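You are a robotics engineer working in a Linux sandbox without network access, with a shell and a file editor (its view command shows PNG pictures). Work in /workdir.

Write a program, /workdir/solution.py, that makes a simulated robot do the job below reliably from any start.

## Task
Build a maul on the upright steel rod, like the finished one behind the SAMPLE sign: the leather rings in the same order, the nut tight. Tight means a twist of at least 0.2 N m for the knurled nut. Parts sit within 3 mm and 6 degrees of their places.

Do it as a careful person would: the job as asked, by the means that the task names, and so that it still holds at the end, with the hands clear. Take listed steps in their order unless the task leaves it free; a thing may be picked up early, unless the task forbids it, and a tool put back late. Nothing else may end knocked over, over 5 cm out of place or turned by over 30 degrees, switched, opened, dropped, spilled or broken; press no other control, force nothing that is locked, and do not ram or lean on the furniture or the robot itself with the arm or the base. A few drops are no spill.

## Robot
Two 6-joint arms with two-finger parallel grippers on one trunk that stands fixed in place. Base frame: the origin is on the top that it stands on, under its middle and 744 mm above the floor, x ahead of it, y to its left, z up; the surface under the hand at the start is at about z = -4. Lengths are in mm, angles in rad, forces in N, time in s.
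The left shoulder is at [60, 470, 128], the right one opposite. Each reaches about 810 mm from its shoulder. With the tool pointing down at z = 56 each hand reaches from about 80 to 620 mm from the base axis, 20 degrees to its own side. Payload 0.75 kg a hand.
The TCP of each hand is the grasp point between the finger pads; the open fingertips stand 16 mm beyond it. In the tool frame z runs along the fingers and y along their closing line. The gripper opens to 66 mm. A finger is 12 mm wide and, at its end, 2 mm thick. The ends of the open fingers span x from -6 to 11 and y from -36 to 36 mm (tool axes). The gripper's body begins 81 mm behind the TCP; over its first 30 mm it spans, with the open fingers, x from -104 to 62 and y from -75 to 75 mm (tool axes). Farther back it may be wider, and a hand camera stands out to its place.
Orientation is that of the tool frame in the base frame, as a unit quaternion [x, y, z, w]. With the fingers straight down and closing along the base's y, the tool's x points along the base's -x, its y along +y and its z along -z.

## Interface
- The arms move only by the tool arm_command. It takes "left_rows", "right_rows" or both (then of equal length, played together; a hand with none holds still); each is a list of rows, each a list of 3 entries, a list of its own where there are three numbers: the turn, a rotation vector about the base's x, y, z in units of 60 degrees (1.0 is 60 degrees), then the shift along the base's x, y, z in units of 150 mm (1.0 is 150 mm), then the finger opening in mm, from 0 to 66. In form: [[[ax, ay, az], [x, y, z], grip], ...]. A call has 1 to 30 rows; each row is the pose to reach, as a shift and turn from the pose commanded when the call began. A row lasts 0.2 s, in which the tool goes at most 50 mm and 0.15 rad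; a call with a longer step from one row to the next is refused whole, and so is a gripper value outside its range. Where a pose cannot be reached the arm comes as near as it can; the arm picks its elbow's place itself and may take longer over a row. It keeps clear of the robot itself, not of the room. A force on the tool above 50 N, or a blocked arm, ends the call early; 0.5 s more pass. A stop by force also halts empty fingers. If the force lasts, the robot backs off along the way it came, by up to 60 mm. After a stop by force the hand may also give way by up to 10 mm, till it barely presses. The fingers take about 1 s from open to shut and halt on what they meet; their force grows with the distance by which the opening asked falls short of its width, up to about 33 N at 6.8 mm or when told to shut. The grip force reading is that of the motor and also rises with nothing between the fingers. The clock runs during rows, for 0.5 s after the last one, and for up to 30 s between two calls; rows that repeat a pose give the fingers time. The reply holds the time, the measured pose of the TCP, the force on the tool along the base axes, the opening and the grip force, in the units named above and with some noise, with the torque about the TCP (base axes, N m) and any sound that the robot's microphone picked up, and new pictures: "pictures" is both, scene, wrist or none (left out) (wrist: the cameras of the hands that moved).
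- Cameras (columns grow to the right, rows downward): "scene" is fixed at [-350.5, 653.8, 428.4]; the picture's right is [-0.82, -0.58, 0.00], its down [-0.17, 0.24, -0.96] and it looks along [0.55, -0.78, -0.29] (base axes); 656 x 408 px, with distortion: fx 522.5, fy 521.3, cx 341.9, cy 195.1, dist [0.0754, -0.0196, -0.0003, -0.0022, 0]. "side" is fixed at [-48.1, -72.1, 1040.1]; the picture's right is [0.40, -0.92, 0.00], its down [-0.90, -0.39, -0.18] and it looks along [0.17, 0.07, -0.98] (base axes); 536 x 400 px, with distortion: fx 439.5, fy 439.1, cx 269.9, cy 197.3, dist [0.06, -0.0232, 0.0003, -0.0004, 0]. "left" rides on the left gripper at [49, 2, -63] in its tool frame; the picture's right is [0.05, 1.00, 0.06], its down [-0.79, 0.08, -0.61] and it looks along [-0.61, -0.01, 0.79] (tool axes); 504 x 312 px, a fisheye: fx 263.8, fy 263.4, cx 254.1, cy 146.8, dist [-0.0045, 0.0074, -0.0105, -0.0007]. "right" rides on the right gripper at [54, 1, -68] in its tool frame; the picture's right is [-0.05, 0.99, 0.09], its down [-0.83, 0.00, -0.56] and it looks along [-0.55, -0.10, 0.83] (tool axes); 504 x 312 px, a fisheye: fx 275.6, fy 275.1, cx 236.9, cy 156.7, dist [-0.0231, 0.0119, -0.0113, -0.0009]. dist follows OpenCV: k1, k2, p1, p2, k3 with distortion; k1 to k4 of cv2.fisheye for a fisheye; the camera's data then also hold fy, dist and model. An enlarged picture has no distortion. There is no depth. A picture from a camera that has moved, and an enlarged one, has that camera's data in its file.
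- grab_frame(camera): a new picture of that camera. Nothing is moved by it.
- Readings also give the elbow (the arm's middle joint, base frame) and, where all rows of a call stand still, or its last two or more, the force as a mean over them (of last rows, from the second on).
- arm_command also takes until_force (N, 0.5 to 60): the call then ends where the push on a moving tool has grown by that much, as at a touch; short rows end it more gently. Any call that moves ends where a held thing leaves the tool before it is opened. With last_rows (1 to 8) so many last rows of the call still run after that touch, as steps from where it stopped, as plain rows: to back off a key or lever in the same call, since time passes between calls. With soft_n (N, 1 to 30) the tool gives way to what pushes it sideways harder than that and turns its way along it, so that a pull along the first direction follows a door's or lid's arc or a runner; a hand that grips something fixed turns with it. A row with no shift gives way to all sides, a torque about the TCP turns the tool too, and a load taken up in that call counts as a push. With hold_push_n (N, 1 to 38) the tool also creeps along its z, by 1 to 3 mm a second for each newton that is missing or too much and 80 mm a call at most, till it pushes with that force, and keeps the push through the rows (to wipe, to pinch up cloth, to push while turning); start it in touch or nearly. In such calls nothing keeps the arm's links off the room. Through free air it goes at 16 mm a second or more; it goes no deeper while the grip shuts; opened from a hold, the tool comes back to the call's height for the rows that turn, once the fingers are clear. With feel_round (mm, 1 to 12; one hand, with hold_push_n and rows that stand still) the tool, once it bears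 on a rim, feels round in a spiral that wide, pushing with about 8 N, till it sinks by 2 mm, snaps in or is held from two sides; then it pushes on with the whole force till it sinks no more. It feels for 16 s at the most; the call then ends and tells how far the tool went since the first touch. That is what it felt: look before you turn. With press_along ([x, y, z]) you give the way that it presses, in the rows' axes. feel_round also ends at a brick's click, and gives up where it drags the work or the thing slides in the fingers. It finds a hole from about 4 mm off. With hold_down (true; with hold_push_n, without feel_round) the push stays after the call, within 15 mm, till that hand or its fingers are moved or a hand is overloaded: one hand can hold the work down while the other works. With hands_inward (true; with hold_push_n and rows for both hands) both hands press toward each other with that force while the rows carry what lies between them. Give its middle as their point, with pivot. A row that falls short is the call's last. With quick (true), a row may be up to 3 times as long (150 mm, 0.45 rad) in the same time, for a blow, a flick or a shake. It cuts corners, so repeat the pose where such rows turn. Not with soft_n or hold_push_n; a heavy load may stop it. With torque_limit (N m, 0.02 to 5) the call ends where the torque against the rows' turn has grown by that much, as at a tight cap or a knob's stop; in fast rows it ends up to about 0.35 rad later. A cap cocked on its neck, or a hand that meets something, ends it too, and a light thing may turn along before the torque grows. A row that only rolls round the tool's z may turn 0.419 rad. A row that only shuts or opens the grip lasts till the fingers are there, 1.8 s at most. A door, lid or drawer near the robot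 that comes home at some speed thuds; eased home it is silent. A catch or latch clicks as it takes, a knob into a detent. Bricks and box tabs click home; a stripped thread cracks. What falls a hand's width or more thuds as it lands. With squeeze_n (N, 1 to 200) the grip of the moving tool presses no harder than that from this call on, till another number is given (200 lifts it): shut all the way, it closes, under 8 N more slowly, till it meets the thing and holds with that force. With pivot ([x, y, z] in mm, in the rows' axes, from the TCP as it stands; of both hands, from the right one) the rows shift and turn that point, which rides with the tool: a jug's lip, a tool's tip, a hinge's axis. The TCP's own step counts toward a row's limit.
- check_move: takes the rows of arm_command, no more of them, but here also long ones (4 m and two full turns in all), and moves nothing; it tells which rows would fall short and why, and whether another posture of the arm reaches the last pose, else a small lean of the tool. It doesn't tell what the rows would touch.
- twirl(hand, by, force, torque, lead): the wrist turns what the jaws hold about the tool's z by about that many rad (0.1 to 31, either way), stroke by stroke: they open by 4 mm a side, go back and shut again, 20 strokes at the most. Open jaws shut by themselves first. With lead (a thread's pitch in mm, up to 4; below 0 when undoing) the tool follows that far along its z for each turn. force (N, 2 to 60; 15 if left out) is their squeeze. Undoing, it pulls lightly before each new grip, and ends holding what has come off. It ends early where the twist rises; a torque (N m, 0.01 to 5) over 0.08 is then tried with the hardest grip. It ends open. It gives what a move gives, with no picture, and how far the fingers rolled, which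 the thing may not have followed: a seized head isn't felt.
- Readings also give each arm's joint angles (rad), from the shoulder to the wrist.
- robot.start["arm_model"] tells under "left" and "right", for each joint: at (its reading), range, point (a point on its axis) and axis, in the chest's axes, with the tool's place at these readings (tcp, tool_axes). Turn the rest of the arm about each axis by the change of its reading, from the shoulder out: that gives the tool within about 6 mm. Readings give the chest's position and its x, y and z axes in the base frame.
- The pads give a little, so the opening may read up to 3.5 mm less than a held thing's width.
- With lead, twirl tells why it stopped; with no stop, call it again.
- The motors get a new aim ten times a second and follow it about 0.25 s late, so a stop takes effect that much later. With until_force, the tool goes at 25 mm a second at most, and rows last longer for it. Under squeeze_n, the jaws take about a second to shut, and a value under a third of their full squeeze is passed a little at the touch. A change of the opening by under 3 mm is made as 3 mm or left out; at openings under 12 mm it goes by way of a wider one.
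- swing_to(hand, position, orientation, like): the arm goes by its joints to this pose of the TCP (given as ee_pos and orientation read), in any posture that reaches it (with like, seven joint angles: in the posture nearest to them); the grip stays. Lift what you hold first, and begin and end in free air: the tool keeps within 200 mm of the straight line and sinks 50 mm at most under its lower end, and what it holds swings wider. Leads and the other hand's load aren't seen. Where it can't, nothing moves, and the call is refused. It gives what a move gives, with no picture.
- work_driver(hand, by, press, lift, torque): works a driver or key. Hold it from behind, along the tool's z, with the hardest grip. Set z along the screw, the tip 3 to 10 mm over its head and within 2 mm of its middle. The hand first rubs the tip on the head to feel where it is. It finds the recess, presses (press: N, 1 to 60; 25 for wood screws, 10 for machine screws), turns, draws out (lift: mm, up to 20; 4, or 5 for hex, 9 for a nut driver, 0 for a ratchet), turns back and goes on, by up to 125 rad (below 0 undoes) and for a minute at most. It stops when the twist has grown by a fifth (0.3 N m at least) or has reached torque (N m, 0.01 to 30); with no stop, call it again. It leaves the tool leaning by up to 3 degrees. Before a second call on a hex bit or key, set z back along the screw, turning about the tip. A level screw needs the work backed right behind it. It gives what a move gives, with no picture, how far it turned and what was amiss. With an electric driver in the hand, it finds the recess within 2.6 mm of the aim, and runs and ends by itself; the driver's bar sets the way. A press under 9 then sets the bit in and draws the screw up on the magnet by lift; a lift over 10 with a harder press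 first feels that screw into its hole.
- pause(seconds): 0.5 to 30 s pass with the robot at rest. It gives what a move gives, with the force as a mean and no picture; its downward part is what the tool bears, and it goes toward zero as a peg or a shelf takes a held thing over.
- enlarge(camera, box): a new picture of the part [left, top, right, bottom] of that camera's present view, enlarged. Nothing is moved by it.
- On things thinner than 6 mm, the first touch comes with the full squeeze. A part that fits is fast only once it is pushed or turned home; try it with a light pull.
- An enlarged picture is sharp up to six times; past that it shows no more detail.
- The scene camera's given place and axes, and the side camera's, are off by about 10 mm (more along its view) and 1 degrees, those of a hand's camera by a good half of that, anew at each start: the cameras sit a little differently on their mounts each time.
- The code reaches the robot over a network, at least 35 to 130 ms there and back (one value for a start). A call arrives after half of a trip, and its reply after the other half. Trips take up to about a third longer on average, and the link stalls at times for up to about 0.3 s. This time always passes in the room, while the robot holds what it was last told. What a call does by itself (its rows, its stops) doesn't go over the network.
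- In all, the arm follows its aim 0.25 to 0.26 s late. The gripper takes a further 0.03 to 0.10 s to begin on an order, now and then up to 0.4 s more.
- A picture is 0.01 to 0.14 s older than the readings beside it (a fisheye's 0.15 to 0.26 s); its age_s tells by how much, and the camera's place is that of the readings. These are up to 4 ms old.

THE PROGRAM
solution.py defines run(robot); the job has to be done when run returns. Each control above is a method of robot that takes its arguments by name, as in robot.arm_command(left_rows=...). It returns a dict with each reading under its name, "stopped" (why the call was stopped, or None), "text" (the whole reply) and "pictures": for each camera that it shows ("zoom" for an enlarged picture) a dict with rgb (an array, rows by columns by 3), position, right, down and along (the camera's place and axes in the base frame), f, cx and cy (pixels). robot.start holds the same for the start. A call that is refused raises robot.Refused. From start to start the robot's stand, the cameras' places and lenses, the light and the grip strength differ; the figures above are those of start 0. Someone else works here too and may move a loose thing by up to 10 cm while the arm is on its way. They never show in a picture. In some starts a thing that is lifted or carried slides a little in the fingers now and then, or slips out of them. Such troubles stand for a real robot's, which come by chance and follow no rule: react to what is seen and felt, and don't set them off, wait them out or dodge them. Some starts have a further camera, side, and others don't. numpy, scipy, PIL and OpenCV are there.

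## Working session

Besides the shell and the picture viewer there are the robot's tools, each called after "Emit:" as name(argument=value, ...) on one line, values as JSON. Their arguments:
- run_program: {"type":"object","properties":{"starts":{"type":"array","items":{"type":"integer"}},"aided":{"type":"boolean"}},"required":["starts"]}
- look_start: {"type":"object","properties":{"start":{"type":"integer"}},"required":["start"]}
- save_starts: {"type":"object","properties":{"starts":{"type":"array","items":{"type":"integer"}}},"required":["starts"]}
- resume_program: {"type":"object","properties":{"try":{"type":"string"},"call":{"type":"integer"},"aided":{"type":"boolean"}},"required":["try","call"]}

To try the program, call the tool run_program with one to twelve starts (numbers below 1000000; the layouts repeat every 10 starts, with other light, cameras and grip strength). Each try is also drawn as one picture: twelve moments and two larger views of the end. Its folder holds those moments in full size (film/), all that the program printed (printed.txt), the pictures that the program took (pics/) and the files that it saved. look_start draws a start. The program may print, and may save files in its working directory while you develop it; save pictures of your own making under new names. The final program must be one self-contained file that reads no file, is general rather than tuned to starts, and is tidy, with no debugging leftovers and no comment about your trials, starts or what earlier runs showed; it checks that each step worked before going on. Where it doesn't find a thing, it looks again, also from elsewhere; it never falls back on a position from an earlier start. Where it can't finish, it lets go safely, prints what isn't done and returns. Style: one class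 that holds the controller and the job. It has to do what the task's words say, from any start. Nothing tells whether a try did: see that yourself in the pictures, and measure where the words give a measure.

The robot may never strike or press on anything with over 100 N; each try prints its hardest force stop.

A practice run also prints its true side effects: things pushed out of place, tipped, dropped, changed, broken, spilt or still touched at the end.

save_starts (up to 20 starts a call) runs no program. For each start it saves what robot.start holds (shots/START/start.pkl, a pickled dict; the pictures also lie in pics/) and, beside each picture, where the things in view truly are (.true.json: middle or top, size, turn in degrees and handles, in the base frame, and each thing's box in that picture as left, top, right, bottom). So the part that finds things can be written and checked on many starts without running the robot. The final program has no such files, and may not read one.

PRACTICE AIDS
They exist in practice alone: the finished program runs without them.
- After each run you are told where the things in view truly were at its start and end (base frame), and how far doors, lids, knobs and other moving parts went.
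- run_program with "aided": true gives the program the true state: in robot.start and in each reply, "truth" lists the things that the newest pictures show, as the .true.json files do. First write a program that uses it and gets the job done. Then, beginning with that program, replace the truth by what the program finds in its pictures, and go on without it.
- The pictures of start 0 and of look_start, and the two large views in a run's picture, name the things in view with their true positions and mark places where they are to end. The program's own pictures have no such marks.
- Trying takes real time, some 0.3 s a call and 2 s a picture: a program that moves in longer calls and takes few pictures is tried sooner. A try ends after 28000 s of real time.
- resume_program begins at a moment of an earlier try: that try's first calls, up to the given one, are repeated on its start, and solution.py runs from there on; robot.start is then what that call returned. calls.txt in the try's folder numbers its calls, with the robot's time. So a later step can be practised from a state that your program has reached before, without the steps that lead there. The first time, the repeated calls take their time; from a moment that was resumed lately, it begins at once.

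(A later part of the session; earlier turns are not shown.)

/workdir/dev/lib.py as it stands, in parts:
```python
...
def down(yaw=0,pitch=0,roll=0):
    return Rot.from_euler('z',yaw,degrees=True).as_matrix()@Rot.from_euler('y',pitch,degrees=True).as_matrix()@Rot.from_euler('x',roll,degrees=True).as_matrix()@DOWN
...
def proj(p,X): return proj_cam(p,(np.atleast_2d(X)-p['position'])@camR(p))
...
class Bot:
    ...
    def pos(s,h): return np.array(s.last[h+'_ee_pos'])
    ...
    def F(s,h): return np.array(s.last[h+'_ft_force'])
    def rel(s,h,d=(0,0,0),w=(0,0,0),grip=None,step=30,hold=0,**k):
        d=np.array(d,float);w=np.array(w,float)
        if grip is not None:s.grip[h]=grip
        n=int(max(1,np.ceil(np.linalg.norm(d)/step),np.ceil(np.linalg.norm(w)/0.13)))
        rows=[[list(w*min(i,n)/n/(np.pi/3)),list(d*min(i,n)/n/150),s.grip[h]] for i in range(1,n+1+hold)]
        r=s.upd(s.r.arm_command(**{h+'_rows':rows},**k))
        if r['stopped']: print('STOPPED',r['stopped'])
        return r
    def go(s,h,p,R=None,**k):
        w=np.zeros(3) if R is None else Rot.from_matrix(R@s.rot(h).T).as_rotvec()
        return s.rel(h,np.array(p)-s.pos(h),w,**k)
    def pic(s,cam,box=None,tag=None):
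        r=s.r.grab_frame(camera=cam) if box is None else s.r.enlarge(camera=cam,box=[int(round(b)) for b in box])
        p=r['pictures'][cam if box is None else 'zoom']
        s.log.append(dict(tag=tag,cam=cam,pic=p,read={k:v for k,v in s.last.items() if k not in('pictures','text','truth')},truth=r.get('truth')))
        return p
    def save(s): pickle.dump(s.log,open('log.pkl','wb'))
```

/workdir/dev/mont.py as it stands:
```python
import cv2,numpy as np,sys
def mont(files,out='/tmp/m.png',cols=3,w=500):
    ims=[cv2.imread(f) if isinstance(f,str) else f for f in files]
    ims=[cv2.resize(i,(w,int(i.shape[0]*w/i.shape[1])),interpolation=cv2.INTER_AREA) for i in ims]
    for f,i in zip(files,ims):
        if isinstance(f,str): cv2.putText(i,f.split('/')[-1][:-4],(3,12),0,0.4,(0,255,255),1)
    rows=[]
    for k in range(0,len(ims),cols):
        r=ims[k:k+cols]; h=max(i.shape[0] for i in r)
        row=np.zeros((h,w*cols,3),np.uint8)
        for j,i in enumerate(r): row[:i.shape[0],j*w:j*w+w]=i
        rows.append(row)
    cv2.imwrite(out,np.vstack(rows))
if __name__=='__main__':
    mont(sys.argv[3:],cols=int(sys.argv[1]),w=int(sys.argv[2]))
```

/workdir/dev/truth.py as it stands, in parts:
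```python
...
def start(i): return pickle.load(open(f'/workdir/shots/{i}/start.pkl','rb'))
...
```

Emit:
run_program(starts=[2,3,6,7,9], aided=true)

```text
start 2: the program ran to its end; ended at 44 s after 40 calls; force stops 0; side effects: none; picture: runs/004_start2/film.png
truly, at the start (base frame, mm): maul head middle [156.0, -271.0, 34.0], turned -123.0 degrees; brass collar middle [83.0, -237.0, 8.0], turned -144.0 degrees; black leather ring middle [156.0, 29.0, 6.0], turned 125.0 degrees; tan leather ring middle [207.0, 17.0, 6.0], turned 59.0 degrees; undyed leather ring middle [237.0, 134.0, 6.0], turned -137.0 degrees; undyed leather ring middle [274.0, 50.0, 6.0], turned 46.0 degrees; tan leather ring middle [291.0, 90.0, 6.0], turned 23.0 degrees; black leather ring middle [164.0, 81.0, 6.0], turned 48.0 degrees; tan leather ring middle [216.0, 87.0, 6.0], turned 59.0 degrees; tan leather ring middle [273.0, -9.0, 6.0], turned -79.0 degrees; black leather ring middle [170.0, 134.0, 6.0], turned -43.0 degrees; steel pommel middle [99.0, -187.0, 5.0], turned 142.0 degrees; knurled nut middle [168.0, -173.0, 8.0], turned 100.0 degrees; blue flannel middle [273.0, 347.0, 12.0], its own corners [[319.0, 330.0, -8.0], [254.0, 272.0, 1.0], [171.0, 317.0, -6.0], [303.0, 442.0, -8.0]], 23% lying open; finished maul middle [275.0, -162.0, 103.0], turned -102.0 degrees; granite stamping slab middle [382.0, -658.0, 17.0], turned -102.0 degrees
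truly, at the end (base frame, mm): maul head middle [156.0, -271.0, 34.0], turned -123.0 degrees; brass collar middle [83.0, -237.0, 8.0], turned -144.0 degrees; black leather ring middle [156.0, 29.0, 6.0], turned 125.0 degrees; tan leather ring middle [207.0, 17.0, 6.0], turned 59.0 degrees; undyed leather ring middle [237.0, 134.0, 6.0], turned -137.0 degrees; undyed leather ring middle [274.0, 50.0, 6.0], turned 46.0 degrees; tan leather ring middle [291.0, 90.0, 6.0], turned 23.0 degrees; black leather ring middle [164.0, 81.0, 6.0], turned 48.0 degrees; tan leather ring middle [216.0, 87.0, 6.0], turned 59.0 degrees; tan leather ring middle [273.0, -9.0, 6.0], turned -79.0 degrees; black leather ring middle [170.0, 134.0, 6.0], turned -43.0 degrees; steel pommel middle [99.0, -187.0, 5.0], turned 142.0 degrees; knurled nut middle [168.0, -173.0, 8.0], turned 100.0 degrees; finished maul middle [275.0, -162.0, 103.0], turned -102.0 degrees; blue flannel middle [273.0, 347.0, 12.0], its own corners [[319.0, 330.0, -8.0], [254.0, 272.0, 1.0], [171.0, 317.0, -6.0], [303.0, 442.0, -8.0]], 23% lying open; maul rod middle [145.0, -77.0, 102.0], turned -102.0 degrees
left [190 330 310] err [-0.7  0.5  0.2] [ 0.27  0.16 -0.19] q [ 0.91 -0.44  0.    1.73 -0.09  1.97 -0.61] 8.8
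left [200 220 310] err [-2.3  1.8 -2. ] [ 1.09 -0.2  -0.54] q [0.92 0.01 0.   1.36 0.26 2.15 0.66] 11.6
left [200 130 310] err [2.1 2.6 0.1] [ 0.25 -0.4   0.06] q [0.98 0.2  0.   1.1  0.4  2.06 1.14] 13.2
left [200 130 310] err [ 2.  -5.9 -5.4] [0.91 1.5  0.12] q [ 1.18  0.17  0.    1.1   0.02  1.99 -0.04] 16.0
left [230 130 310] err [-1.4 -0.9 -0.3] [0.67 1.88 0.17] q [ 1.31  0.17  0.    1.13 -0.42  1.95 -1.44] 19.2
left [180 200 310] err [-0.9  2.6  5.4] [-0.61  0.98 -0.28] q [ 1.48 -0.34  0.    1.72 -0.49  1.6  -1.9 ] 21.2
left [220 300 310] err [-0.2  1.9  1. ] [ 0.77 -0.71 -0.58] q [ 1.1  -0.34  0.    1.68 -0.36  1.92 -1.28] 23.9
left [190 330 310] err [ 1.  -1.5  1.4] [ 0.13 -0.36  0.17] q [ 0.91 -0.44  0.    1.72 -0.09  1.97 -0.6 ] 26.1
[0, 0, 168, 168] 344.5 603.9 422.9 [ 0.09 -0.46 -0.88] [0.673, 0.737, 0.05, -0.05] (504, 504, 3)
[168, 0, 336, 168] 678.3 222.8 457.1 [ 0.09 -0.46 -0.88] [0.673, 0.737, 0.05, -0.05] (504, 504, 3)
[100, 0, 400, 300] 337.0 236.6 253.4 [ 0.09 -0.46 -0.88] [0.673, 0.737, 0.05, -0.05] (504, 504, 3)
right [ 190 -330  310] err [-0.2  0.1 -0.2] [-0.03  0.08  0.36] q [ 0.9  -0.44  0.    1.73 -0.08  1.97 -0.61] 27.2
right [ 200 -220  310] err [-1.5 -1.6 -1.9] [-0.87 -0.16  0.49] q [0.91 0.01 0.   1.36 0.26 2.15 0.66] 30.0
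right [ 200 -130  310] err [-0.3 -0.7 -1.2] [-0.66 -0.15 -0.32] q [0.99 0.2  0.   1.1  0.41 2.06 1.15] 31.6
right [ 200 -130  310] err [ 2.2  4.8 -4.2] [-0.87  1.68  0.38] q [ 1.17  0.17  0.    1.09  0.02  1.99 -0.05] 34.4
right [ 230 -130  310] err [-0.5  0.1 -1.4] [-0.72  2.13 -0.21] q [ 1.31  0.17  0.    1.14 -0.42  1.94 -1.45] 37.5
right [ 180 -200  310] err [-0.8 -1.8  6.3] [0.53 0.97 0.14] q [ 1.48 -0.34  0.    1.71 -0.49  1.61 -1.9 ] 39.5
right [ 220 -300  310] err [-1.  -1.8  0.3] [-0.49 -0.96  0.54] q [ 1.11 -0.34  0.    1.69 -0.36  1.91 -1.27] 42.1
right [ 190 -330  310] err [1.7 1.8 1.7] [-0.46 -0.5  -0.08] q [ 0.91 -0.43  0.    1.72 -0.1   1.97 -0.6 ] 44.3
[0, 0, 168, 168] 432.0 615.1 427.3 [ 0.13  0.49 -0.86] [-0.673, 0.736, -0.053, -0.051] (504, 504, 3)
[168, 0, 336, 168] 751.3 216.8 458.0 [ 0.13  0.49 -0.86] [-0.673, 0.736, -0.053, -0.051] (504, 504, 3)
[100, 0, 400, 300] 377.1 233.0 254.2 [ 0.13  0.49 -0.86] [-0.673, 0.736, -0.053, -0.051] (504, 504, 3)

start 3: the program ran to its end; ended at 46 s after 40 calls; force stops 0; side effects: none; picture: runs/004_start3/film.png
truly, at the start (base frame, mm): maul head middle [222.0, -178.0, 44.0], turned -96.0 degrees; brass collar middle [130.0, -121.0, 14.0], turned -27.0 degrees; black leather ring middle [269.0, 222.0, 12.0], turned 160.0 degrees; tan leather ring middle [342.0, 258.0, 12.0], turned -105.0 degrees; undyed leather ring middle [339.0, 202.0, 12.0], turned 125.0 degrees; undyed leather ring middle [218.0, 230.0, 12.0], turned -64.0 degrees; tan leather ring middle [332.0, 142.0, 12.0], turned -156.0 degrees; black leather ring middle [269.0, 308.0, 12.0], turned 108.0 degrees; tan leather ring middle [202.0, 302.0, 12.0], turned -112.0 degrees; tan leather ring middle [190.0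, 166.0, 12.0], turned -57.0 degrees; black leather ring middle [270.0, 169.0, 12.0], turned 50.0 degrees; steel pommel middle [156.0, -53.0, 11.0], turned -151.0 degrees; knurled nut middle [230.0, -56.0, 14.0], turned -168.0 degrees; maul rod middle [193.0, 62.0, 121.0], turned -100.0 degrees; finished maul middle [343.0, -30.0, 123.0], turned -100.0 degrees; granite stamping slab middle [435.0, -481.0, 22.0], turned -96.0 degrees
truly, at the end (base frame, mm): maul head middle [222.0, -178.0, 44.0], turned -96.0 degrees; brass collar middle [130.0, -121.0, 14.0], turned -27.0 degrees; black leather ring middle [269.0, 222.0, 12.0], turned 160.0 degrees; tan leather ring middle [342.0, 258.0, 12.0], turned -105.0 degrees; undyed leather ring middle [339.0, 202.0, 12.0], turned 125.0 degrees; undyed leather ring middle [218.0, 230.0, 12.0], turned -64.0 degrees; tan leather ring middle [332.0, 142.0, 12.0], turned -156.0 degrees; black leather ring middle [269.0, 308.0, 12.0], turned 108.0 degrees; tan leather ring middle [202.0, 302.0, 12.0], turned -112.0 degrees; tan leather ring middle [190.0, 166.0, 12.0], turned -57.0 degrees; black leather ring middle [270.0, 169.0, 12.0], turned 50.0 degrees; steel pommel middle [156.0, -53.0, 11.0], turned -151.0 degrees; knurled nut middle [230.0, -56.0, 14.0], turned -168.0 degrees; maul rod middle [193.0, 62.0, 121.0], turned -100.0 degrees; blue flannel middle [318.0, 488.0, 17.0], its own corners [[364.0, 472.0, -3.0], [301.0, 412.0, 5.0], [216.0, 455.0, -1.0], [344.0, 583.0, -3.0]], 23% lying open; finished maul middle [343.0, -30.0, 123.0], turned -100.0 degrees
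left [190 330 310] err [-0.6  1.4  0.6] [ 0.11  0.15 -0.03] q [ 0.9  -0.45  0.    1.73 -0.08  1.97 -0.61] 9.0
left [200 220 310] err [-0.8  1.1 -2.1] [ 1.07 -0.17 -0.67] q [0.91 0.01 0.   1.35 0.25 2.15 0.65] 11.7
left [200 130 310] err [ 0.6 -0.5 -2.2] [ 0.57 -0.29  0.46] q [0.99 0.2  0.   1.1  0.4  2.06 1.15] 13.3
left [200 130 310] err [ 1.7 -3.2 -3.1] [ 0.63  1.7  -0.12] q [ 1.17  0.16  0.    1.1   0.02  1.99 -0.05] 16.2
left [230 130 310] err [-1.2 -0.7 -0.1] [ 0.49  1.98 -0.23] q [ 1.31  0.16  0.    1.14 -0.42  1.94 -1.45] 19.6
left [180 200 310] err [-0.2  1.6  6. ] [-0.58  0.97  0.08] q [ 1.47 -0.34  0.    1.71 -0.48  1.61 -1.9 ] 21.7
left [220 300 310] err [-0.1  3.9 -2.5] [ 1.01 -0.82 -0.93] q [ 1.1  -0.35  0.    1.71 -0.36  1.91 -1.29] 24.4
left [190 330 310] err [ 1.9 -3.4  3.7] [ 0.15 -0.7   0.4 ] q [ 0.92 -0.43  0.    1.71 -0.09  1.97 -0.59] 26.6
[0, 0, 168, 168] 374.2 625.4 439.9 [ 0.02 -0.43 -0.9 ] [0.671, 0.738, 0.052, -0.048] (504, 504, 3)
[168, 0, 336, 168] 725.1 266.1 482.6 [ 0.02 -0.43 -0.9 ] [0.671, 0.738, 0.052, -0.048] (504, 504, 3)
[100, 0, 400, 300] 371.9 265.5 273.3 [ 0.02 -0.43 -0.9 ] [0.671, 0.738, 0.052, -0.048] (504, 504, 3)
right [ 190 -330  310] err [-0.8 -0.8  0. ] [ 0.12 -0.24  0.47] q [ 0.91 -0.45  0.    1.74 -0.09  1.97 -0.61] 27.9
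right [ 200 -220  310] err [ 0.   1.1 -4.4] [-0.85  0.3  -0.13] q [0.91 0.02 0.   1.36 0.27 2.14 0.67] 30.7
right [ 200 -130  310] err [ 3.4 -2.4  1.8] [-0.45 -0.04  0.1 ] q [0.98 0.21 0.   1.08 0.41 2.08 1.14] 32.2
right [ 200 -130  310] err [-2.   7.5 -7.4] [-0.75  1.46 -0.28] q [ 1.19  0.17  0.    1.11  0.02  1.98 -0.03] 35.0
right [ 230 -130  310] err [-0.6  0.5  0.2] [-0.82  2.04  0.12] q [ 1.31  0.17  0.    1.13 -0.42  1.95 -1.45] 38.3
right [ 180 -200  310] err [-1.6 -3.   4.4] [0.44 0.96 0.47] q [ 1.48 -0.35  0.    1.72 -0.48  1.6  -1.9 ] 40.3
right [ 220 -300  310] err [ 0.3 -1.8  3.2] [-0.38 -0.76  0.42] q [ 1.1  -0.34  0.    1.68 -0.36  1.92 -1.28] 43.0
right [ 190 -330  310] err [2.2 3.4 0.6] [-0.45 -0.2  -0.43] q [ 0.91 -0.43  0.    1.72 -0.09  1.97 -0.6 ] 45.2
[0, 0, 168, 168] 394.8 618.2 448.2 [ 0.05  0.51 -0.86] [-0.671, 0.738, -0.051, -0.053] (504, 504, 3)
[168, 0, 336, 168] 720.2 236.9 487.4 [ 0.05  0.51 -0.86] [-0.671, 0.738, -0.051, -0.053] (504, 504, 3)
[100, 0, 400, 300] 369.1 246.1 276.6 [ 0.05  0.51 -0.86] [-0.671, 0.738, -0.051, -0.053] (504, 504, 3)

start 6: the program ran to its end; ended at 47 s after 40 calls; force stops 0; side effects: none; picture: runs/004_start6/film.png
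truly, at the start (base frame, mm): maul head middle [165.0, -283.0, 34.0], turned -171.0 degrees; brass collar middle [102.0, -245.0, 7.0], turned 158.0 degrees; black leather ring middle [236.0, 123.0, 5.0], turned 98.0 degrees; tan leather ring middle [160.0, 148.0, 5.0], turned 144.0 degrees; undyed leather ring middle [291.0, 141.0, 5.0], turned 23.0 degrees; undyed leather ring middle [271.0, 6.0, 5.0], turned 12.0 degrees; tan leather ring middle [222.0, 63.0, 5.0], turned 152.0 degrees; black leather ring middle [213.0, 11.0, 5.0], turned -135.0 degrees; tan leather ring middle [290.0, 52.0, 5.0], turned -95.0 degrees; tan leather ring middle [147.0, 100.0, 5.0], turned -61.0 degrees; black leather ring middle [149.0, 38.0, 5.0], turned 167.0 degrees; steel pommel middle [89.0, -168.0, 4.0], turned -87.0 degrees; knurled nut middle [168.0, -175.0, 7.0], turned -172.0 degrees; finished maul middle [274.0, -159.0, 106.0], turned -102.0 degrees; maul rod middle [140.0, -70.0, 105.0], turned -102.0 degrees; maul job board middle [207.0, -84.0, 6.0], turned -102.0 degrees
truly, at the end (base frame, mm): maul head middle [165.0, -283.0, 34.0], turned -171.0 degrees; brass collar middle [102.0, -245.0, 7.0], turned 158.0 degrees; black leather ring middle [236.0, 123.0, 5.0], turned 98.0 degrees; tan leather ring middle [160.0, 148.0, 5.0], turned 144.0 degrees; undyed leather ring middle [291.0, 141.0, 5.0], turned 23.0 degrees; undyed leather ring middle [271.0, 6.0, 5.0], turned 12.0 degrees; tan leather ring middle [222.0, 63.0, 5.0], turned 152.0 degrees; black leather ring middle [213.0, 11.0, 5.0], turned -135.0 degrees; tan leather ring middle [290.0, 52.0, 5.0], turned -95.0 degrees; tan leather ring middle [147.0, 100.0, 5.0], turned -61.0 degrees; black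 leather ring middle [149.0, 38.0, 5.0], turned 167.0 degrees; steel pommel middle [89.0, -168.0, 4.0], turned -87.0 degrees; knurled nut middle [168.0, -175.0, 7.0], turned -172.0 degrees; finished maul middle [274.0, -159.0, 106.0], turned -102.0 degrees; blue flannel middle [273.0, 353.0, 11.0], its own corners [[318.0, 335.0, -9.0], [253.0, 278.0, -1.0], [171.0, 323.0, -7.0], [303.0, 447.0, -9.0]], 23% lying open; maul rod middle [140.0, -70.0, 105.0], turned -102.0 degrees
left [190 330 310] err [0.3 1.4 1.2] [ 0.27  0.15 -0.03] q [ 0.9  -0.44  0.    1.73 -0.09  1.98 -0.62] 9.2
left [200 220 310] err [-2.3  2.2 -5.4] [ 1.05 -0.56 -0.42] q [ 0.92 -0.    0.    1.38  0.25  2.13  0.66] 11.9
left [200 130 310] err [ 1.8  2.2 -0.3] [0.5  0.18 0.12] q [0.98 0.2  0.   1.09 0.41 2.07 1.14] 13.7
left [200 130 310] err [ 0.5 -6.3 -3.5] [0.4  1.58 0.04] q [ 1.18  0.17  0.    1.09  0.02  1.98 -0.04] 16.6
left [230 130 310] err [-0.9  0.1 -0.8] [ 0.46  2.09 -0.22] q [ 1.31  0.16  0.    1.15 -0.42  1.94 -1.45] 20.0
left [180 200 310] err [-2.4  0.6  5.3] [-0.46  0.74  0.  ] q [ 1.49 -0.34  0.    1.71 -0.49  1.61 -1.89] 22.1
left [220 300 310] err [1.3 4.4 1. ] [ 0.85 -0.67 -0.46] q [ 1.09 -0.34  0.    1.69 -0.36  1.92 -1.29] 24.9
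left [190 330 310] err [ 2.6 -3.3  0.5] [ 0.15 -0.67  0.07] q [ 0.91 -0.43  0.    1.72 -0.09  1.96 -0.6 ] 27.2
[0, 0, 168, 168] 232.3 498.0 498.0 [ 0.07 -0.52 -0.85] [0.673, 0.736, 0.052, -0.048] (504, 504, 3)
[168, 0, 336, 168] 690.3 271.2 492.0 [ 0.07 -0.52 -0.85] [0.673, 0.736, 0.052, -0.048] (504, 504, 3)
[100, 0, 400, 300] 350.1 269.6 281.3 [ 0.07 -0.52 -0.85] [0.673, 0.736, 0.052, -0.048] (504, 504, 3)
right [ 190 -330  310] err [-0.3 -0.5  0.6] [-0.11  0.3  -0.14] q [ 0.9  -0.44  0.    1.73 -0.08  1.97 -0.61] 28.6
right [ 200 -220  310] err [-0.6 -1.9 -0.5] [-0.94 -0.74  0.78] q [0.92 0.01 0.   1.35 0.25 2.15 0.65] 31.4
right [ 200 -130  310] err [ 1.1 -2.8 -0.2] [-0.61  0.18 -0.1 ] q [0.98 0.2  0.   1.1  0.41 2.07 1.14] 33.1
right [ 200 -130  310] err [ 1.2  7.  -7.5] [-0.83  1.98  0.02] q [ 1.17  0.17  0.    1.1   0.02  1.98 -0.04] 36.1
right [ 230 -130  310] err [-1.3  0.9  0.6] [-0.33  2.4  -0.02] q [ 1.31  0.17  0.    1.13 -0.41  1.95 -1.45] 39.4
right [ 180 -200  310] err [ 0.3 -2.2  6.1] [0.61 0.61 0.4 ] q [ 1.48 -0.34  0.    1.72 -0.49  1.6  -1.9 ] 41.6
right [ 220 -300  310] err [-0.6 -2.8  0.1] [-0.36 -0.63  0.66] q [ 1.1  -0.34  0.    1.69 -0.36  1.91 -1.28] 44.3
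right [ 190 -330  310] err [1.7 2.8 0.9] [-0.46 -0.38 -0.74] q [ 0.91 -0.43  0.    1.72 -0.09  1.97 -0.59] 46.7
[0, 0, 168, 168] 356.7 609.9 434.4 [ 0.11  0.48 -0.87] [-0.669, 0.74, -0.052, -0.052] (504, 504, 3)
[168, 0, 336, 168] 715.4 243.1 474.2 [ 0.11  0.48 -0.87] [-0.669, 0.74, -0.052, -0.052] (504, 504, 3)
[100, 0, 400, 300] 361.7 250.2 267.5 [ 0.11  0.48 -0.87] [-0.669, 0.74, -0.052, -0.052] (504, 504, 3)

start 7: the program ran to its end; ended at 44 s after 40 calls; force stops 0; side effects: none; picture: runs/004_start7/film.png
truly, at the start (base frame, mm): maul head middle [242.0, -164.0, 39.0], turned 62.0 degrees; brass collar middle [147.0, -128.0, 10.0], turned 119.0 degrees; black leather ring middle [269.0, 206.0, 8.0], turned 38.0 degrees; tan leather ring middle [209.0, 316.0, 8.0], turned 146.0 degrees; undyed leather ring middle [205.0, 170.0, 8.0], turned 100.0 degrees; undyed leather ring middle [268.0, 305.0, 8.0], turned 47.0 degrees; tan leather ring middle [363.0, 283.0, 8.0], turned 177.0 degrees; black leather ring middle [333.0, 133.0, 8.0], turned -10.0 degrees; tan leather ring middle [340.0, 225.0, 8.0], turned -7.0 degrees; tan leather ring middle [197.0, 253.0, 8.0], turned -140.0 degrees; black leather ring middle [258.0, 158.0, 8.0], turned 38.0 degrees; steel pommel middle [150.0, -38.0, 7.0], turned -170.0 degrees; knurled nut middle [219.0, -73.0, 10.0], turned 166.0 degrees; blue flannel middle [320.0, 492.0, 12.0], its own corners [[366.0, 476.0, -7.0], [303.0, 416.0, 1.0], [219.0, 459.0, -5.0], [347.0, 587.0, -7.0]], 23% lying open; granite stamping slab middle [456.0, -461.0, 17.0], turned -111.0 degrees; rolled hide middle [637.0, 449.0, 30.0], turned -168.0 degrees
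truly, at the end (base frame, mm): maul head middle [242.0, -164.0, 39.0], turned 62.0 degrees; brass collar middle [147.0, -128.0, 10.0], turned 119.0 degrees; black leather ring middle [269.0, 206.0, 8.0], turned 38.0 degrees; tan leather ring middle [209.0, 316.0, 8.0], turned 146.0 degrees; undyed leather ring middle [205.0, 170.0, 8.0], turned 100.0 degrees; undyed leather ring middle [268.0, 305.0, 8.0], turned 47.0 degrees; tan leather ring middle [363.0, 283.0, 8.0], turned 177.0 degrees; black leather ring middle [333.0, 133.0, 8.0], turned -10.0 degrees; tan leather ring middle [340.0, 225.0, 8.0], turned -7.0 degrees; tan leather ring middle [197.0, 253.0, 8.0], turned -140.0 degrees; black leather ring middle [258.0, 158.0, 8.0], turned 38.0 degrees; steel pommel middle [150.0, -38.0, 7.0], turned -170.0 degrees; knurled nut middle [219.0, -73.0, 10.0], turned 166.0 degrees; maul rod middle [195.0, 66.0, 116.0], turned -100.0 degrees; blue flannel middle [320.0, 492.0, 12.0], its own corners [[366.0, 476.0, -7.0], [303.0, 416.0, 1.0], [219.0, 459.0, -5.0], [347.0, 587.0, -7.0]], 23% lying open; finished maul middle [344.0, -26.0, 118.0], turned -100.0 degrees
left [190 330 310] err [-0.4  0.   0.3] [ 0.27  0.35 -0.51] q [ 0.9  -0.44  0.    1.73 -0.08  1.97 -0.62] 8.3
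left [200 220 310] err [-1.3  2.  -2.6] [ 1.12 -0.45 -0.19] q [0.91 0.   0.   1.36 0.25 2.15 0.66] 11.1
left [200 130 310] err [-0.7  1.2 -0.4] [ 0.65  0.07 -0.26] q [0.99 0.2  0.   1.09 0.41 2.07 1.14] 12.7
left [200 130 310] err [ 2.8 -5.9 -4.7] [0.38 1.73 0.3 ] q [ 1.17  0.17  0.    1.1   0.02  1.98 -0.04] 15.5
left [230 130 310] err [-0.9 -0.1 -0.6] [ 0.7   2.15 -0.28] q [ 1.31  0.17  0.    1.14 -0.42  1.94 -1.45] 18.7
left [180 200 310] err [-1.3  2.   5. ] [-0.95  1.01  0.1 ] q [ 1.48 -0.34  0.    1.72 -0.49  1.6  -1.89] 20.7
left [220 300 310] err [-0.6  2.5  0.5] [ 0.84 -0.77 -0.84] q [ 1.1  -0.34  0.    1.69 -0.36  1.92 -1.28] 23.3
left [190 330 310] err [ 2.8 -2.9  2.1] [ 0.13 -0.2   0.27] q [ 0.9  -0.43  0.    1.71 -0.09  1.97 -0.6 ] 25.5
[0, 0, 168, 168] 229.8 492.6 492.6 [ 0.02 -0.48 -0.88] [0.672, 0.737, 0.049, -0.051] (504, 504, 3)
[168, 0, 336, 168] 741.3 259.0 478.3 [ 0.02 -0.48 -0.88] [0.672, 0.737, 0.049, -0.051] (504, 504, 3)
[100, 0, 400, 300] 374.3 261.2 270.8 [ 0.02 -0.48 -0.88] [0.672, 0.737, 0.049, -0.051] (504, 504, 3)
right [ 190 -330  310] err [-0.2  0.7  0.3] [0.13 0.06 0.12] q [ 0.9  -0.44  0.    1.73 -0.08  1.97 -0.61] 26.6
right [ 200 -220  310] err [-0.4 -0.6 -3.6] [-0.77  0.71  0.56] q [0.91 0.01 0.   1.36 0.27 2.15 0.65] 29.4
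right [ 200 -130  310] err [ 0.4 -1.4 -1.4] [-0.75 -0.29 -0.19] q [0.99 0.2  0.   1.1  0.4  2.06 1.15] 31.0
right [ 200 -130  310] err [ 1.1  5.3 -3.9] [-1.07  1.54  0.13] q [ 1.18  0.17  0.    1.09  0.02  2.   -0.04] 33.8
right [ 230 -130  310] err [-0.4  0.2 -0.9] [-0.77  2.26 -0.34] q [ 1.31  0.17  0.    1.13 -0.42  1.95 -1.45] 36.8
right [ 180 -200  310] err [-1.7 -2.3  5.9] [0.42 0.96 0.11] q [ 1.48 -0.34  0.    1.71 -0.49  1.61 -1.9 ] 38.8
right [ 220 -300  310] err [ 0.1 -1.4  0.9] [-0.42 -0.97  0.81] q [ 1.1  -0.34  0.    1.69 -0.36  1.91 -1.28] 41.4
right [ 190 -330  310] err [2.4 1.3 1.4] [-0.13 -0.35 -0.1 ] q [ 0.9  -0.43  0.    1.72 -0.09  1.97 -0.61] 43.5
[0, 0, 168, 168] 438.4 629.6 438.5 [ 0.16  0.48 -0.86] [-0.673, 0.736, -0.05, -0.05] (504, 504, 3)
[168, 0, 336, 168] 719.7 230.3 470.0 [ 0.16  0.48 -0.86] [-0.673, 0.736, -0.05, -0.05] (504, 504, 3)
[100, 0, 400, 300] 371.5 241.8 263.5 [ 0.16  0.48 -0.86] [-0.673, 0.736, -0.05, -0.05] (504, 504, 3)

start 9: the program ran to its end; ended at 45 s after 40 calls; force stops 0; side effects: none; picture: runs/004_start9/film.png
truly, at the start (base frame, mm): maul head middle [163.0, -272.0, 35.0], turned 85.0 degrees; brass collar middle [93.0, -241.0, 10.0], turned 23.0 degrees; black leather ring middle [221.0, 50.0, 8.0], turned -17.0 degrees; tan leather ring middle [285.0, 111.0, 8.0], turned 114.0 degrees; undyed leather ring middle [144.0, 56.0, 8.0], turned -114.0 degrees; undyed leather ring middle [127.0, -8.0, 8.0], turned 106.0 degrees; tan leather ring middle [178.0, 123.0, 8.0], turned -167.0 degrees; black leather ring middle [262.0, -18.0, 8.0], turned -145.0 degrees; tan leather ring middle [276.0, 48.0, 8.0], turned 152.0 degrees; tan leather ring middle [207.0, -1.0, 8.0], turned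 5.0 degrees; black leather ring middle [228.0, 105.0, 8.0], turned -71.0 degrees; steel pommel middle [82.0, -168.0, 7.0], turned -139.0 degrees; knurled nut middle [154.0, -204.0, 10.0], turned -36.0 degrees; finished maul middle [259.0, -164.0, 104.0], turned -104.0 degrees; glue bottle middle [353.0, -375.0, 82.0], turned 158.0 degrees; maul rod middle [134.0, -76.0, 103.0], turned -104.0 degrees
truly, at the end (base frame, mm): maul head middle [163.0, -272.0, 35.0], turned 85.0 degrees; brass collar middle [93.0, -241.0, 10.0], turned 23.0 degrees; black leather ring middle [221.0, 50.0, 8.0], turned -17.0 degrees; tan leather ring middle [285.0, 111.0, 8.0], turned 114.0 degrees; undyed leather ring middle [144.0, 56.0, 8.0], turned -114.0 degrees; undyed leather ring middle [127.0, -8.0, 8.0], turned 106.0 degrees; tan leather ring middle [178.0, 123.0, 8.0], turned -167.0 degrees; black leather ring middle [262.0, -18.0, 8.0], turned -145.0 degrees; tan leather ring middle [276.0, 48.0, 8.0], turned 152.0 degrees; tan leather ring middle [207.0, -1.0, 8.0], turned 5.0 degrees; black leather ring middle [228.0, 105.0, 8.0], turned -71.0 degrees; steel pommel middle [82.0, -168.0, 7.0], turned -139.0 degrees; knurled nut middle [154.0, -204.0, 10.0], turned -36.0 degrees; finished maul middle [259.0, -164.0, 104.0], turned -104.0 degrees; glue bottle middle [353.0, -375.0, 82.0], turned 158.0 degrees; blue flannel middle [275.0, 344.0, 14.0], its own corners [[320.0, 325.0, -5.0], [253.0, 269.0, 3.0], [172.0, 317.0, -3.0], [308.0, 437.0, -5.0]], 23% lying open
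left [190 330 310] err [-0.8  0.1 -0.8] [ 0.03  0.08 -0.28] q [ 0.9  -0.44  0.    1.74 -0.08  1.97 -0.61] 8.6
left [200 220 310] err [-0.5  1.2 -0.6] [ 0.62  0.25 -0.31] q [0.91 0.01 0.   1.35 0.27 2.15 0.66] 11.4
left [200 130 310] err [ 1.5  3.2 -0.9] [ 0.86 -0.29  0.16] q [0.98 0.2  0.   1.1  0.4  2.07 1.14] 13.1
left [200 130 310] err [ 2.5 -7.7 -5.2] [0.99 2.   0.14] q [ 1.17  0.18  0.    1.08  0.02  2.   -0.04] 15.9
left [230 130 310] err [-0.8 -0.8  0.2] [ 0.3   2.16 -0.13] q [ 1.31  0.17  0.    1.14 -0.42  1.94 -1.45] 19.2
left [180 200 310] err [-0.9  2.5  3.9] [-0.47  0.96 -0.36] q [ 1.48 -0.34  0.    1.72 -0.48  1.6  -1.9 ] 21.3
left [220 300 310] err [-1.5  2.9  0.6] [ 0.85 -0.94 -0.45] q [ 1.11 -0.34  0.    1.69 -0.36  1.92 -1.28] 23.9
left [190 330 310] err [ 4.2 -2.2  3.6] [ 0.38 -0.43  0.25] q [ 0.9  -0.43  0.    1.71 -0.09  1.97 -0.61] 26.2
[0, 0, 168, 168] 452.8 618.3 452.3 [ 0.07 -0.42 -0.9 ] [0.672, 0.737, 0.052, -0.051] (504, 504, 3)
[168, 0, 336, 168] 713.4 205.4 483.2 [ 0.07 -0.42 -0.9 ] [0.672, 0.737, 0.052, -0.051] (504, 504, 3)
[100, 0, 400, 300] 367.1 225.3 273.5 [ 0.07 -0.42 -0.9 ] [0.672, 0.737, 0.052, -0.051] (504, 504, 3)
right [ 190 -330  310] err [-0.8 -0.6  0.6] [-0.2   0.08  0.2 ] q [ 0.9  -0.44  0.    1.73 -0.08  1.97 -0.61] 27.4
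right [ 200 -220  310] err [-1.   1.4 -2.6] [-0.94 -0.4   0.52] q [0.92 0.01 0.   1.35 0.25 2.15 0.66] 30.3
right [ 200 -130  310] err [ 0.2 -2.1 -0.3] [-0.72  0.18 -0.07] q [0.99 0.2  0.   1.1  0.41 2.07 1.15] 31.7
right [ 200 -130  310] err [ 2.2  3.6 -4.4] [-0.31  1.65  0.12] q [ 1.17  0.16  0.    1.11  0.02  1.98 -0.05] 34.6
right [ 230 -130  310] err [-1.   1.3 -0.4] [-0.63  2.11 -0.07] q [ 1.31  0.17  0.    1.13 -0.42  1.94 -1.45] 37.8
right [ 180 -200  310] err [-0.1 -2.7  3.5] [ 0.48  0.85 -0.11] q [ 1.48 -0.34  0.    1.72 -0.49  1.6  -1.89] 39.9
right [ 220 -300  310] err [-1.3 -2.6  2.7] [-0.58 -1.02  0.9 ] q [ 1.11 -0.34  0.    1.68 -0.36  1.92 -1.28] 42.5
right [ 190 -330  310] err [1.6 3.5 1.5] [-0.21 -0.29 -0.42] q [ 0.91 -0.43  0.    1.72 -0.09  1.97 -0.59] 45.0
[0, 0, 168, 168] 229.4 491.7 491.7 [ 0.12  0.51 -0.85] [-0.671, 0.738, -0.05, -0.051] (504, 504, 3)
[168, 0, 336, 168] 684.5 276.1 479.4 [ 0.12  0.51 -0.85] [-0.671, 0.738, -0.05, -0.051] (504, 504, 3)
[100, 0, 400, 300] 345.2 272.7 271.0 [ 0.12  0.51 -0.85] [-0.671, 0.738, -0.05, -0.051] (504, 504, 3)
```

```bash
cd /workdir; ls runs; python3 dev/mont.py 5 380 $(for r in runs/00[4-8]*; do ls $r/pics/*_left.png | sed -n '2p;3p;7p';ls $r/pics/*_right.png | sed -n '2p;3p'; done)
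```

```text
002_start0
003_start0
004_start2
004_start3
004_start6
004_start7
004_start9
```

View /tmp/m.png

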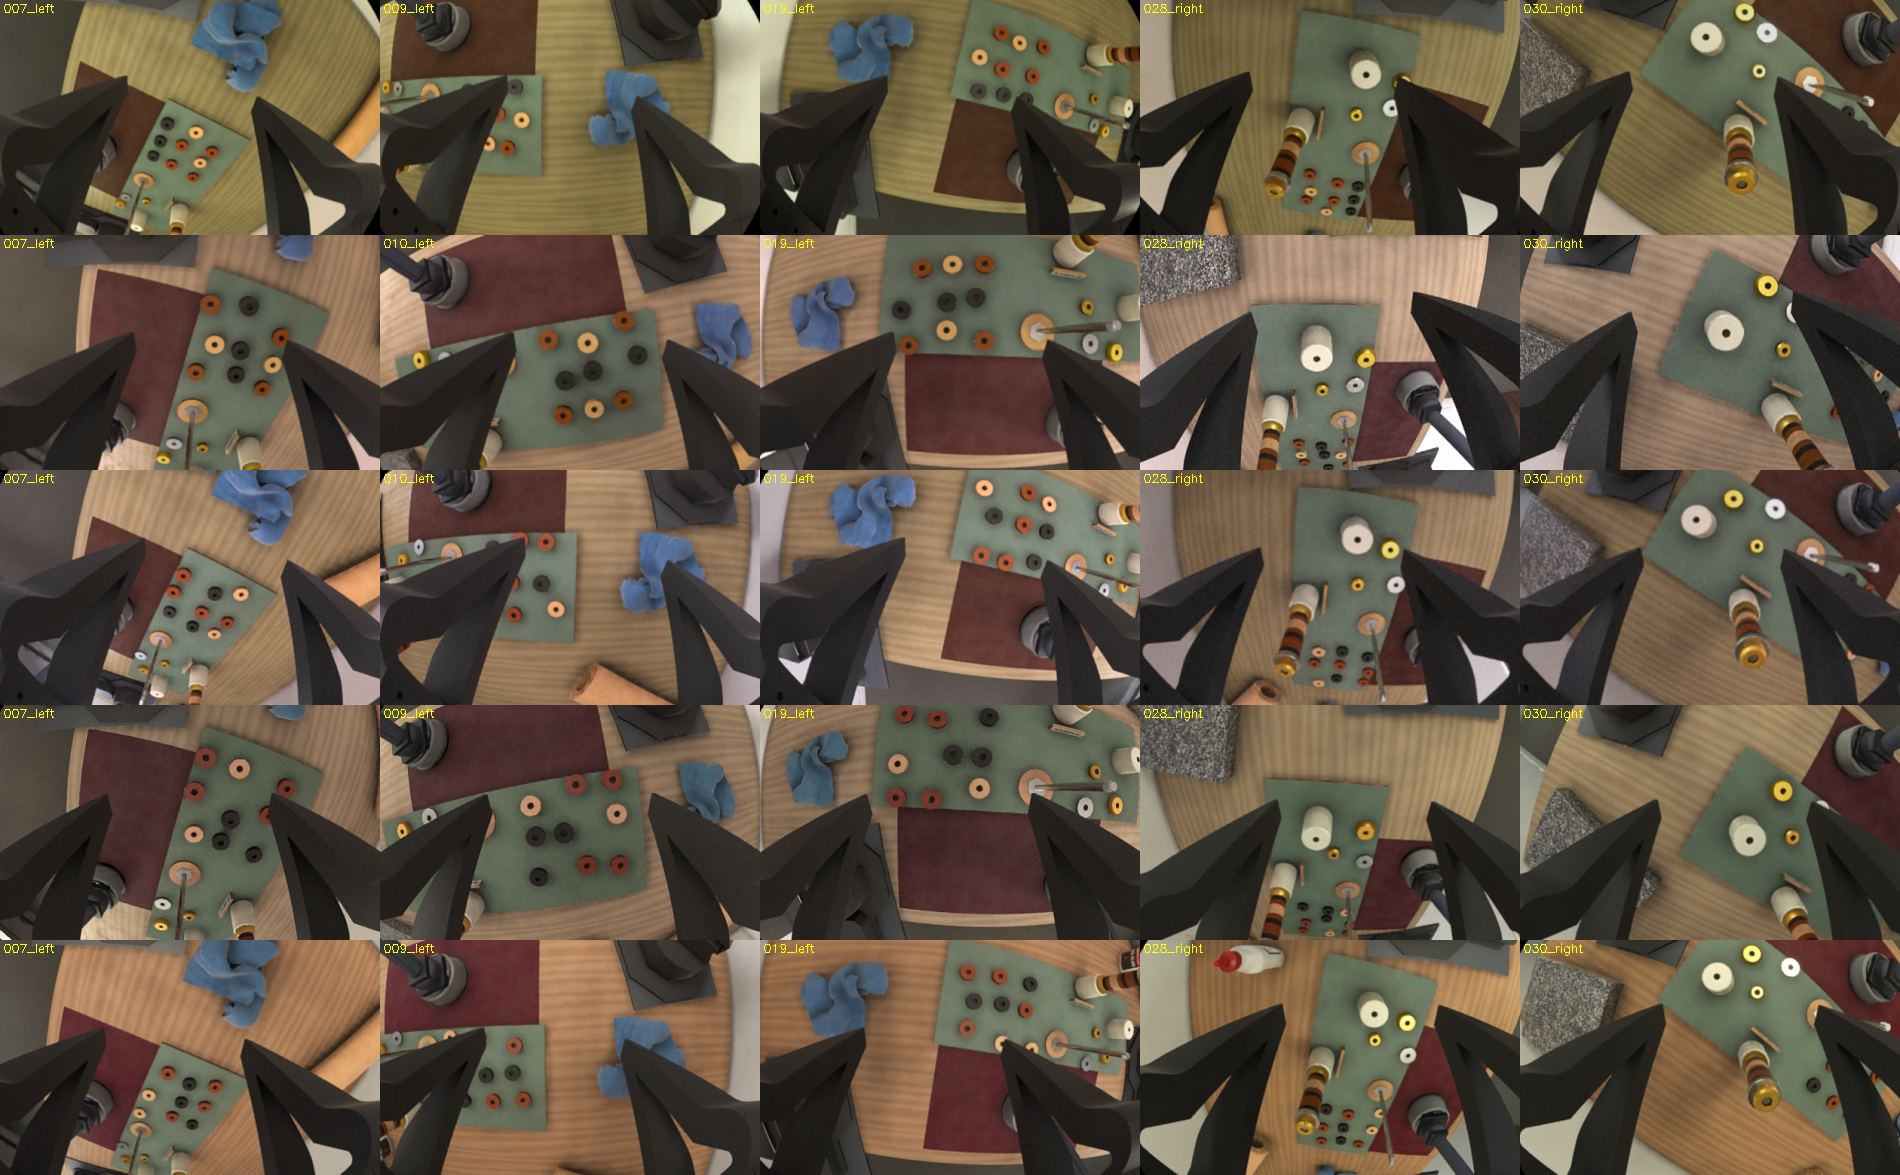

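```bash
cd /workdir && cat >> dev/lib.py <<'E'
_f=None
def log(*a):
    global _f
    if _f is None:_f=open('dbg.txt','a')
    print(*a,file=_f,flush=True)
E
cat > solution.py <<'E'
import sys; sys.path.insert(0,'/workdir/dev')
from lib import *
def run(robot):
    b=Bot(robot);h='left'
    b.log.append(dict(tag='start',truth=robot.start['truth'],model=robot.start['arm_model']))
    b.go('right',[300,-400,330],down())
    sc=robot.start['pictures']['scene'];P=np.array([230,130,290.])
    v=P+[0,0,60]-sc['position'];az=np.degrees(np.arctan2(v[1],v[0]));el=np.degrees(np.arctan2(-v[2],np.hypot(*v[:2])))
    tilt=Rot.from_rotvec(np.radians(el)*np.array([-np.sin(np.radians(az)),np.cos(np.radians(az)),0])).as_matrix()
    for yaw,g in ((az,66),(az,35),(az-90,35)):
        b.go(h,P,tilt@down(yaw),grip=g,hold=5);b.go(h,P,tilt@down(yaw),hold=1)
        u,w=proj(sc,b.pos(h)+[0,0,70])[0];b.pic('scene',[u-112,w-70,u+112,w+70],'g')
        u,w=proj(sc,b.pos(h)+[0,0,20])[0];b.pic('scene',[u-55,w-34,u+55,w+34],'g')
    b.go(h,[230,171,200],down(-60),grip=66)
    b.go(h,[225,165,60],down(-60),hold=1);b.pic(h)
    b.pic(h,[110,60,194,144]);b.pic(h,[300,70,384,154])
    b.rel(h,grip=50)
    b.go(h,[224,167,34],down(-60),hold=1);b.pic(h)
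    for i in range(10):
        r=b.rel(h,[0,0,-2]);log('down',b.pos(h),b.F(h))
    b.pic(h)
    r=b.rel(h,grip=0,squeeze_n=15,hold=2);log(r['text'])
    b.pic(h)
    r=b.rel(h,[0,0,60]);log(r['text'])
    b.go(h,[224,167,290],down(-60))
    b.go(h,[134,27,290],down(-80),hold=1);b.pic(h)
    b.go(h,[134,0,262],down(-80),hold=1);b.pic(h);b.pic(h,[170,30,330,190]);b.pic(h,[200,0,284,84])
    b.go(h,[134,60,262],down(-80),hold=1);b.pic(h)
    b.go(h,[134,65,222],down(-80),hold=1);b.pic(h)
    u,w=proj(sc,[134,27,220])[0]
    for i in range(11):
        r=b.rel(h,[0,-2.5,0]);log('push',b.pos(h),b.F(h))
        if i in (0,10):
            b.pic('scene',[u-55,w-34,u+55,w+34]);b.pic('scene');log([t for t in b.log[-1]['truth'] if 'rod' in t['name']])
    b.go(h,[134,90,280],down(-80))
    b.save()
E
```

```text
(no output)
```

Emit:
run_program(starts=[0], aided=true)

```text
start 0: the program ran to its end; ended at 51 s after 62 calls; force stops 0; side effects: maul ring8 is still touched; picture: runs/005_start0/film.png
truly, at the start (base frame, mm): maul head middle [141.0, -193.0, 42.0], turned 124.0 degrees; brass collar middle [56.0, -152.0, 13.0], turned -1.0 degrees; black leather ring middle [208.0, 119.0, 11.0], turned -89.0 degrees; tan leather ring middle [281.0, 106.0, 11.0], turned 172.0 degrees; undyed leather ring middle [307.0, 233.0, 11.0], turned -13.0 degrees; undyed leather ring middle [154.0, 214.0, 11.0], turned 173.0 degrees; tan leather ring middle [226.0, 258.0, 11.0], turned 93.0 degrees; black leather ring middle [140.0, 129.0, 11.0], turned -125.0 degrees; tan leather ring middle [174.0, 271.0, 11.0], turned 37.0 degrees; tan leather ring middle [230.0, 171.0, 11.0], turned 113.0 degrees; black leather ring middle [296.0, 172.0, 11.0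], turned -70.0 degrees; steel pommel middle [82.0, -81.0, 10.0], turned -57.0 degrees; knurled nut middle [142.0, -120.0, 13.0], turned 61.0 degrees; finished maul middle [274.0, -76.0, 120.0], turned -105.0 degrees; maul rod middle [134.0, 27.0, 118.0], turned -105.0 degrees; maul job board middle [206.0, 7.0, 12.0], turned -105.0 degrees
truly, at the end (base frame, mm): maul head middle [141.0, -193.0, 42.0], turned 124.0 degrees; brass collar middle [56.0, -152.0, 13.0], turned -1.0 degrees; black leather ring middle [208.0, 119.0, 11.0], turned -89.0 degrees; tan leather ring middle [281.0, 106.0, 11.0], turned 172.0 degrees; undyed leather ring middle [307.0, 233.0, 11.0], turned -13.0 degrees; undyed leather ring middle [154.0, 214.0, 11.0], turned 173.0 degrees; tan leather ring middle [226.0, 258.0, 11.0], turned 93.0 degrees; black leather ring middle [140.0, 129.0, 11.0], turned -125.0 degrees; tan leather ring middle [174.0, 271.0, 11.0], turned 37.0 degrees; tan leather ring middle [138.0, 87.0, 265.0], turned 96.0 degrees; black leather ring middle [296.0, 172.0, 11.0], turned -70.0 degrees; steel pommel middle [82.0, -81.0, 10.0], turned -57.0 degrees; knurled nut middle [142.0, -120.0, 13.0], turned 61.0 degrees; maul rod middle [134.0, 26.0, 118.0], turned -105.0 degrees; finished maul middle [274.0, -76.0, 120.0], turned -105.0 degrees; maul job board middle [206.0, 7.0, 12.0], turned -105.0 degrees
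```

```bash
cd /workdir && R=$(ls -d runs/* | tail -1); grep -v -e right_ -e chest -e elbow $R/dbg.txt; python3 dev/mont.py 2 656 $(ls $R/pics/*zoom.png | head -6); cp /tmp/m.png /tmp/m2.png;  python3 dev/mont.py 4 420 $(ls $R/pics/*left.png | tail -8) $(ls $R/pics/*zoom.png | tail -6)
```

```text
down [224.9 166.7  33.2] [-0.7 -1.7  2. ]
down [224.8 166.8  30.4] [-0.3 -1.1  2.5]
down [224.8 167.1  29. ] [-0.2 -0.4  2.3]
down [224.6 167.4  26.8] [ 0.8 -0.7  1.7]
down [224.9 166.6  24.5] [ 0.2 -0.8  1.1]
down [224.9 167.   22.5] [-0.2 -0.4  2. ]
down [224.8 167.   22.1] [ 0.3 -0.5  6.6]
down [224.8 166.8  22. ] [-0.1  3.4 16.3]
down [224.8 166.8  21.8] [-1.3  5.4 20.8]
down [224.9 166.6  21.8] [-2.9  8.8 26.3]
time: 31.7
left_ee_pos: [218.1, 163.0, 21.6]
left_orientation: [0.512, 0.859, -0.004, 0.003]
left_ft_force: [-7.1, 5.4, 22.0]
left_mean force: [-5.86, 5.77, 22.27]
left_ft_torque: [0.18, 0.6, -0.15]
left_opening: 34.2
left_grip_force: 12.8
left_joint angles: [1.093, 0.182, 0.0, 2.08, 0.005, 0.873, 0.014]
left joints allow a turn about the tool's z of: [2.967, -2.967]
time: 32.8
left_ee_pos: [222.0, 170.3, 63.7]
left_orientation: [0.501, 0.865, 0.008, -0.01]
left_ft_force: [-1.0, -0.5, -3.0]
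left_ft_torque: [-0.13, -0.03, -0.02]
left_opening: 34.2
left_grip_force: 13.0
left_joint angles: [1.077, 0.103, 0.0, 2.019, -0.003, 1.045, 0.028]
left joints allow a turn about the tool's z of: [2.967, -2.967]
push [133.5  66.4 223.7] [ 0.6  0.8 -2.1]
[{'name': 'maul rod', 'centre': [134.0, 26.0, 118.0], 'size': [32.0, 37.0, 226.0], 'yaw': -105.0, 'tilt': 0, 'foot_top_z': [5.0, 231.0]}]
push [134.   64.9 226.2] [-0.2  3.3 -2.8]
push [134.4  63.6 228. ] [-0.9  4.3 -2.3]
push [134.9  59.7 228.4] [ 0.   4.8 -2.8]
push [135.3  57.8 227.8] [-0.5  4.9 -2. ]
push [135.8  55.6 228.5] [-0.9  3.9 -3. ]
push [135.7  53.1 228.3] [-0.6  4.4 -3.4]
push [136.2  50.7 227.7] [-1.1  4.9 -3.6]
push [136.2  47.9 228.4] [-0.4  5.  -2.5]
push [136.2  45.  228.2] [-0.5  4.6 -2.6]
push [136.2  42.6 227.7] [ 0.4  5.9 -3.6]
[{'name': 'maul rod', 'centre': [134.0, 25.0, 118.0], 'size': [32.0, 37.0, 226.0], 'yaw': -105.0, 'tilt': 1, 'foot_top_z': [5.0, 232.0]}]
```

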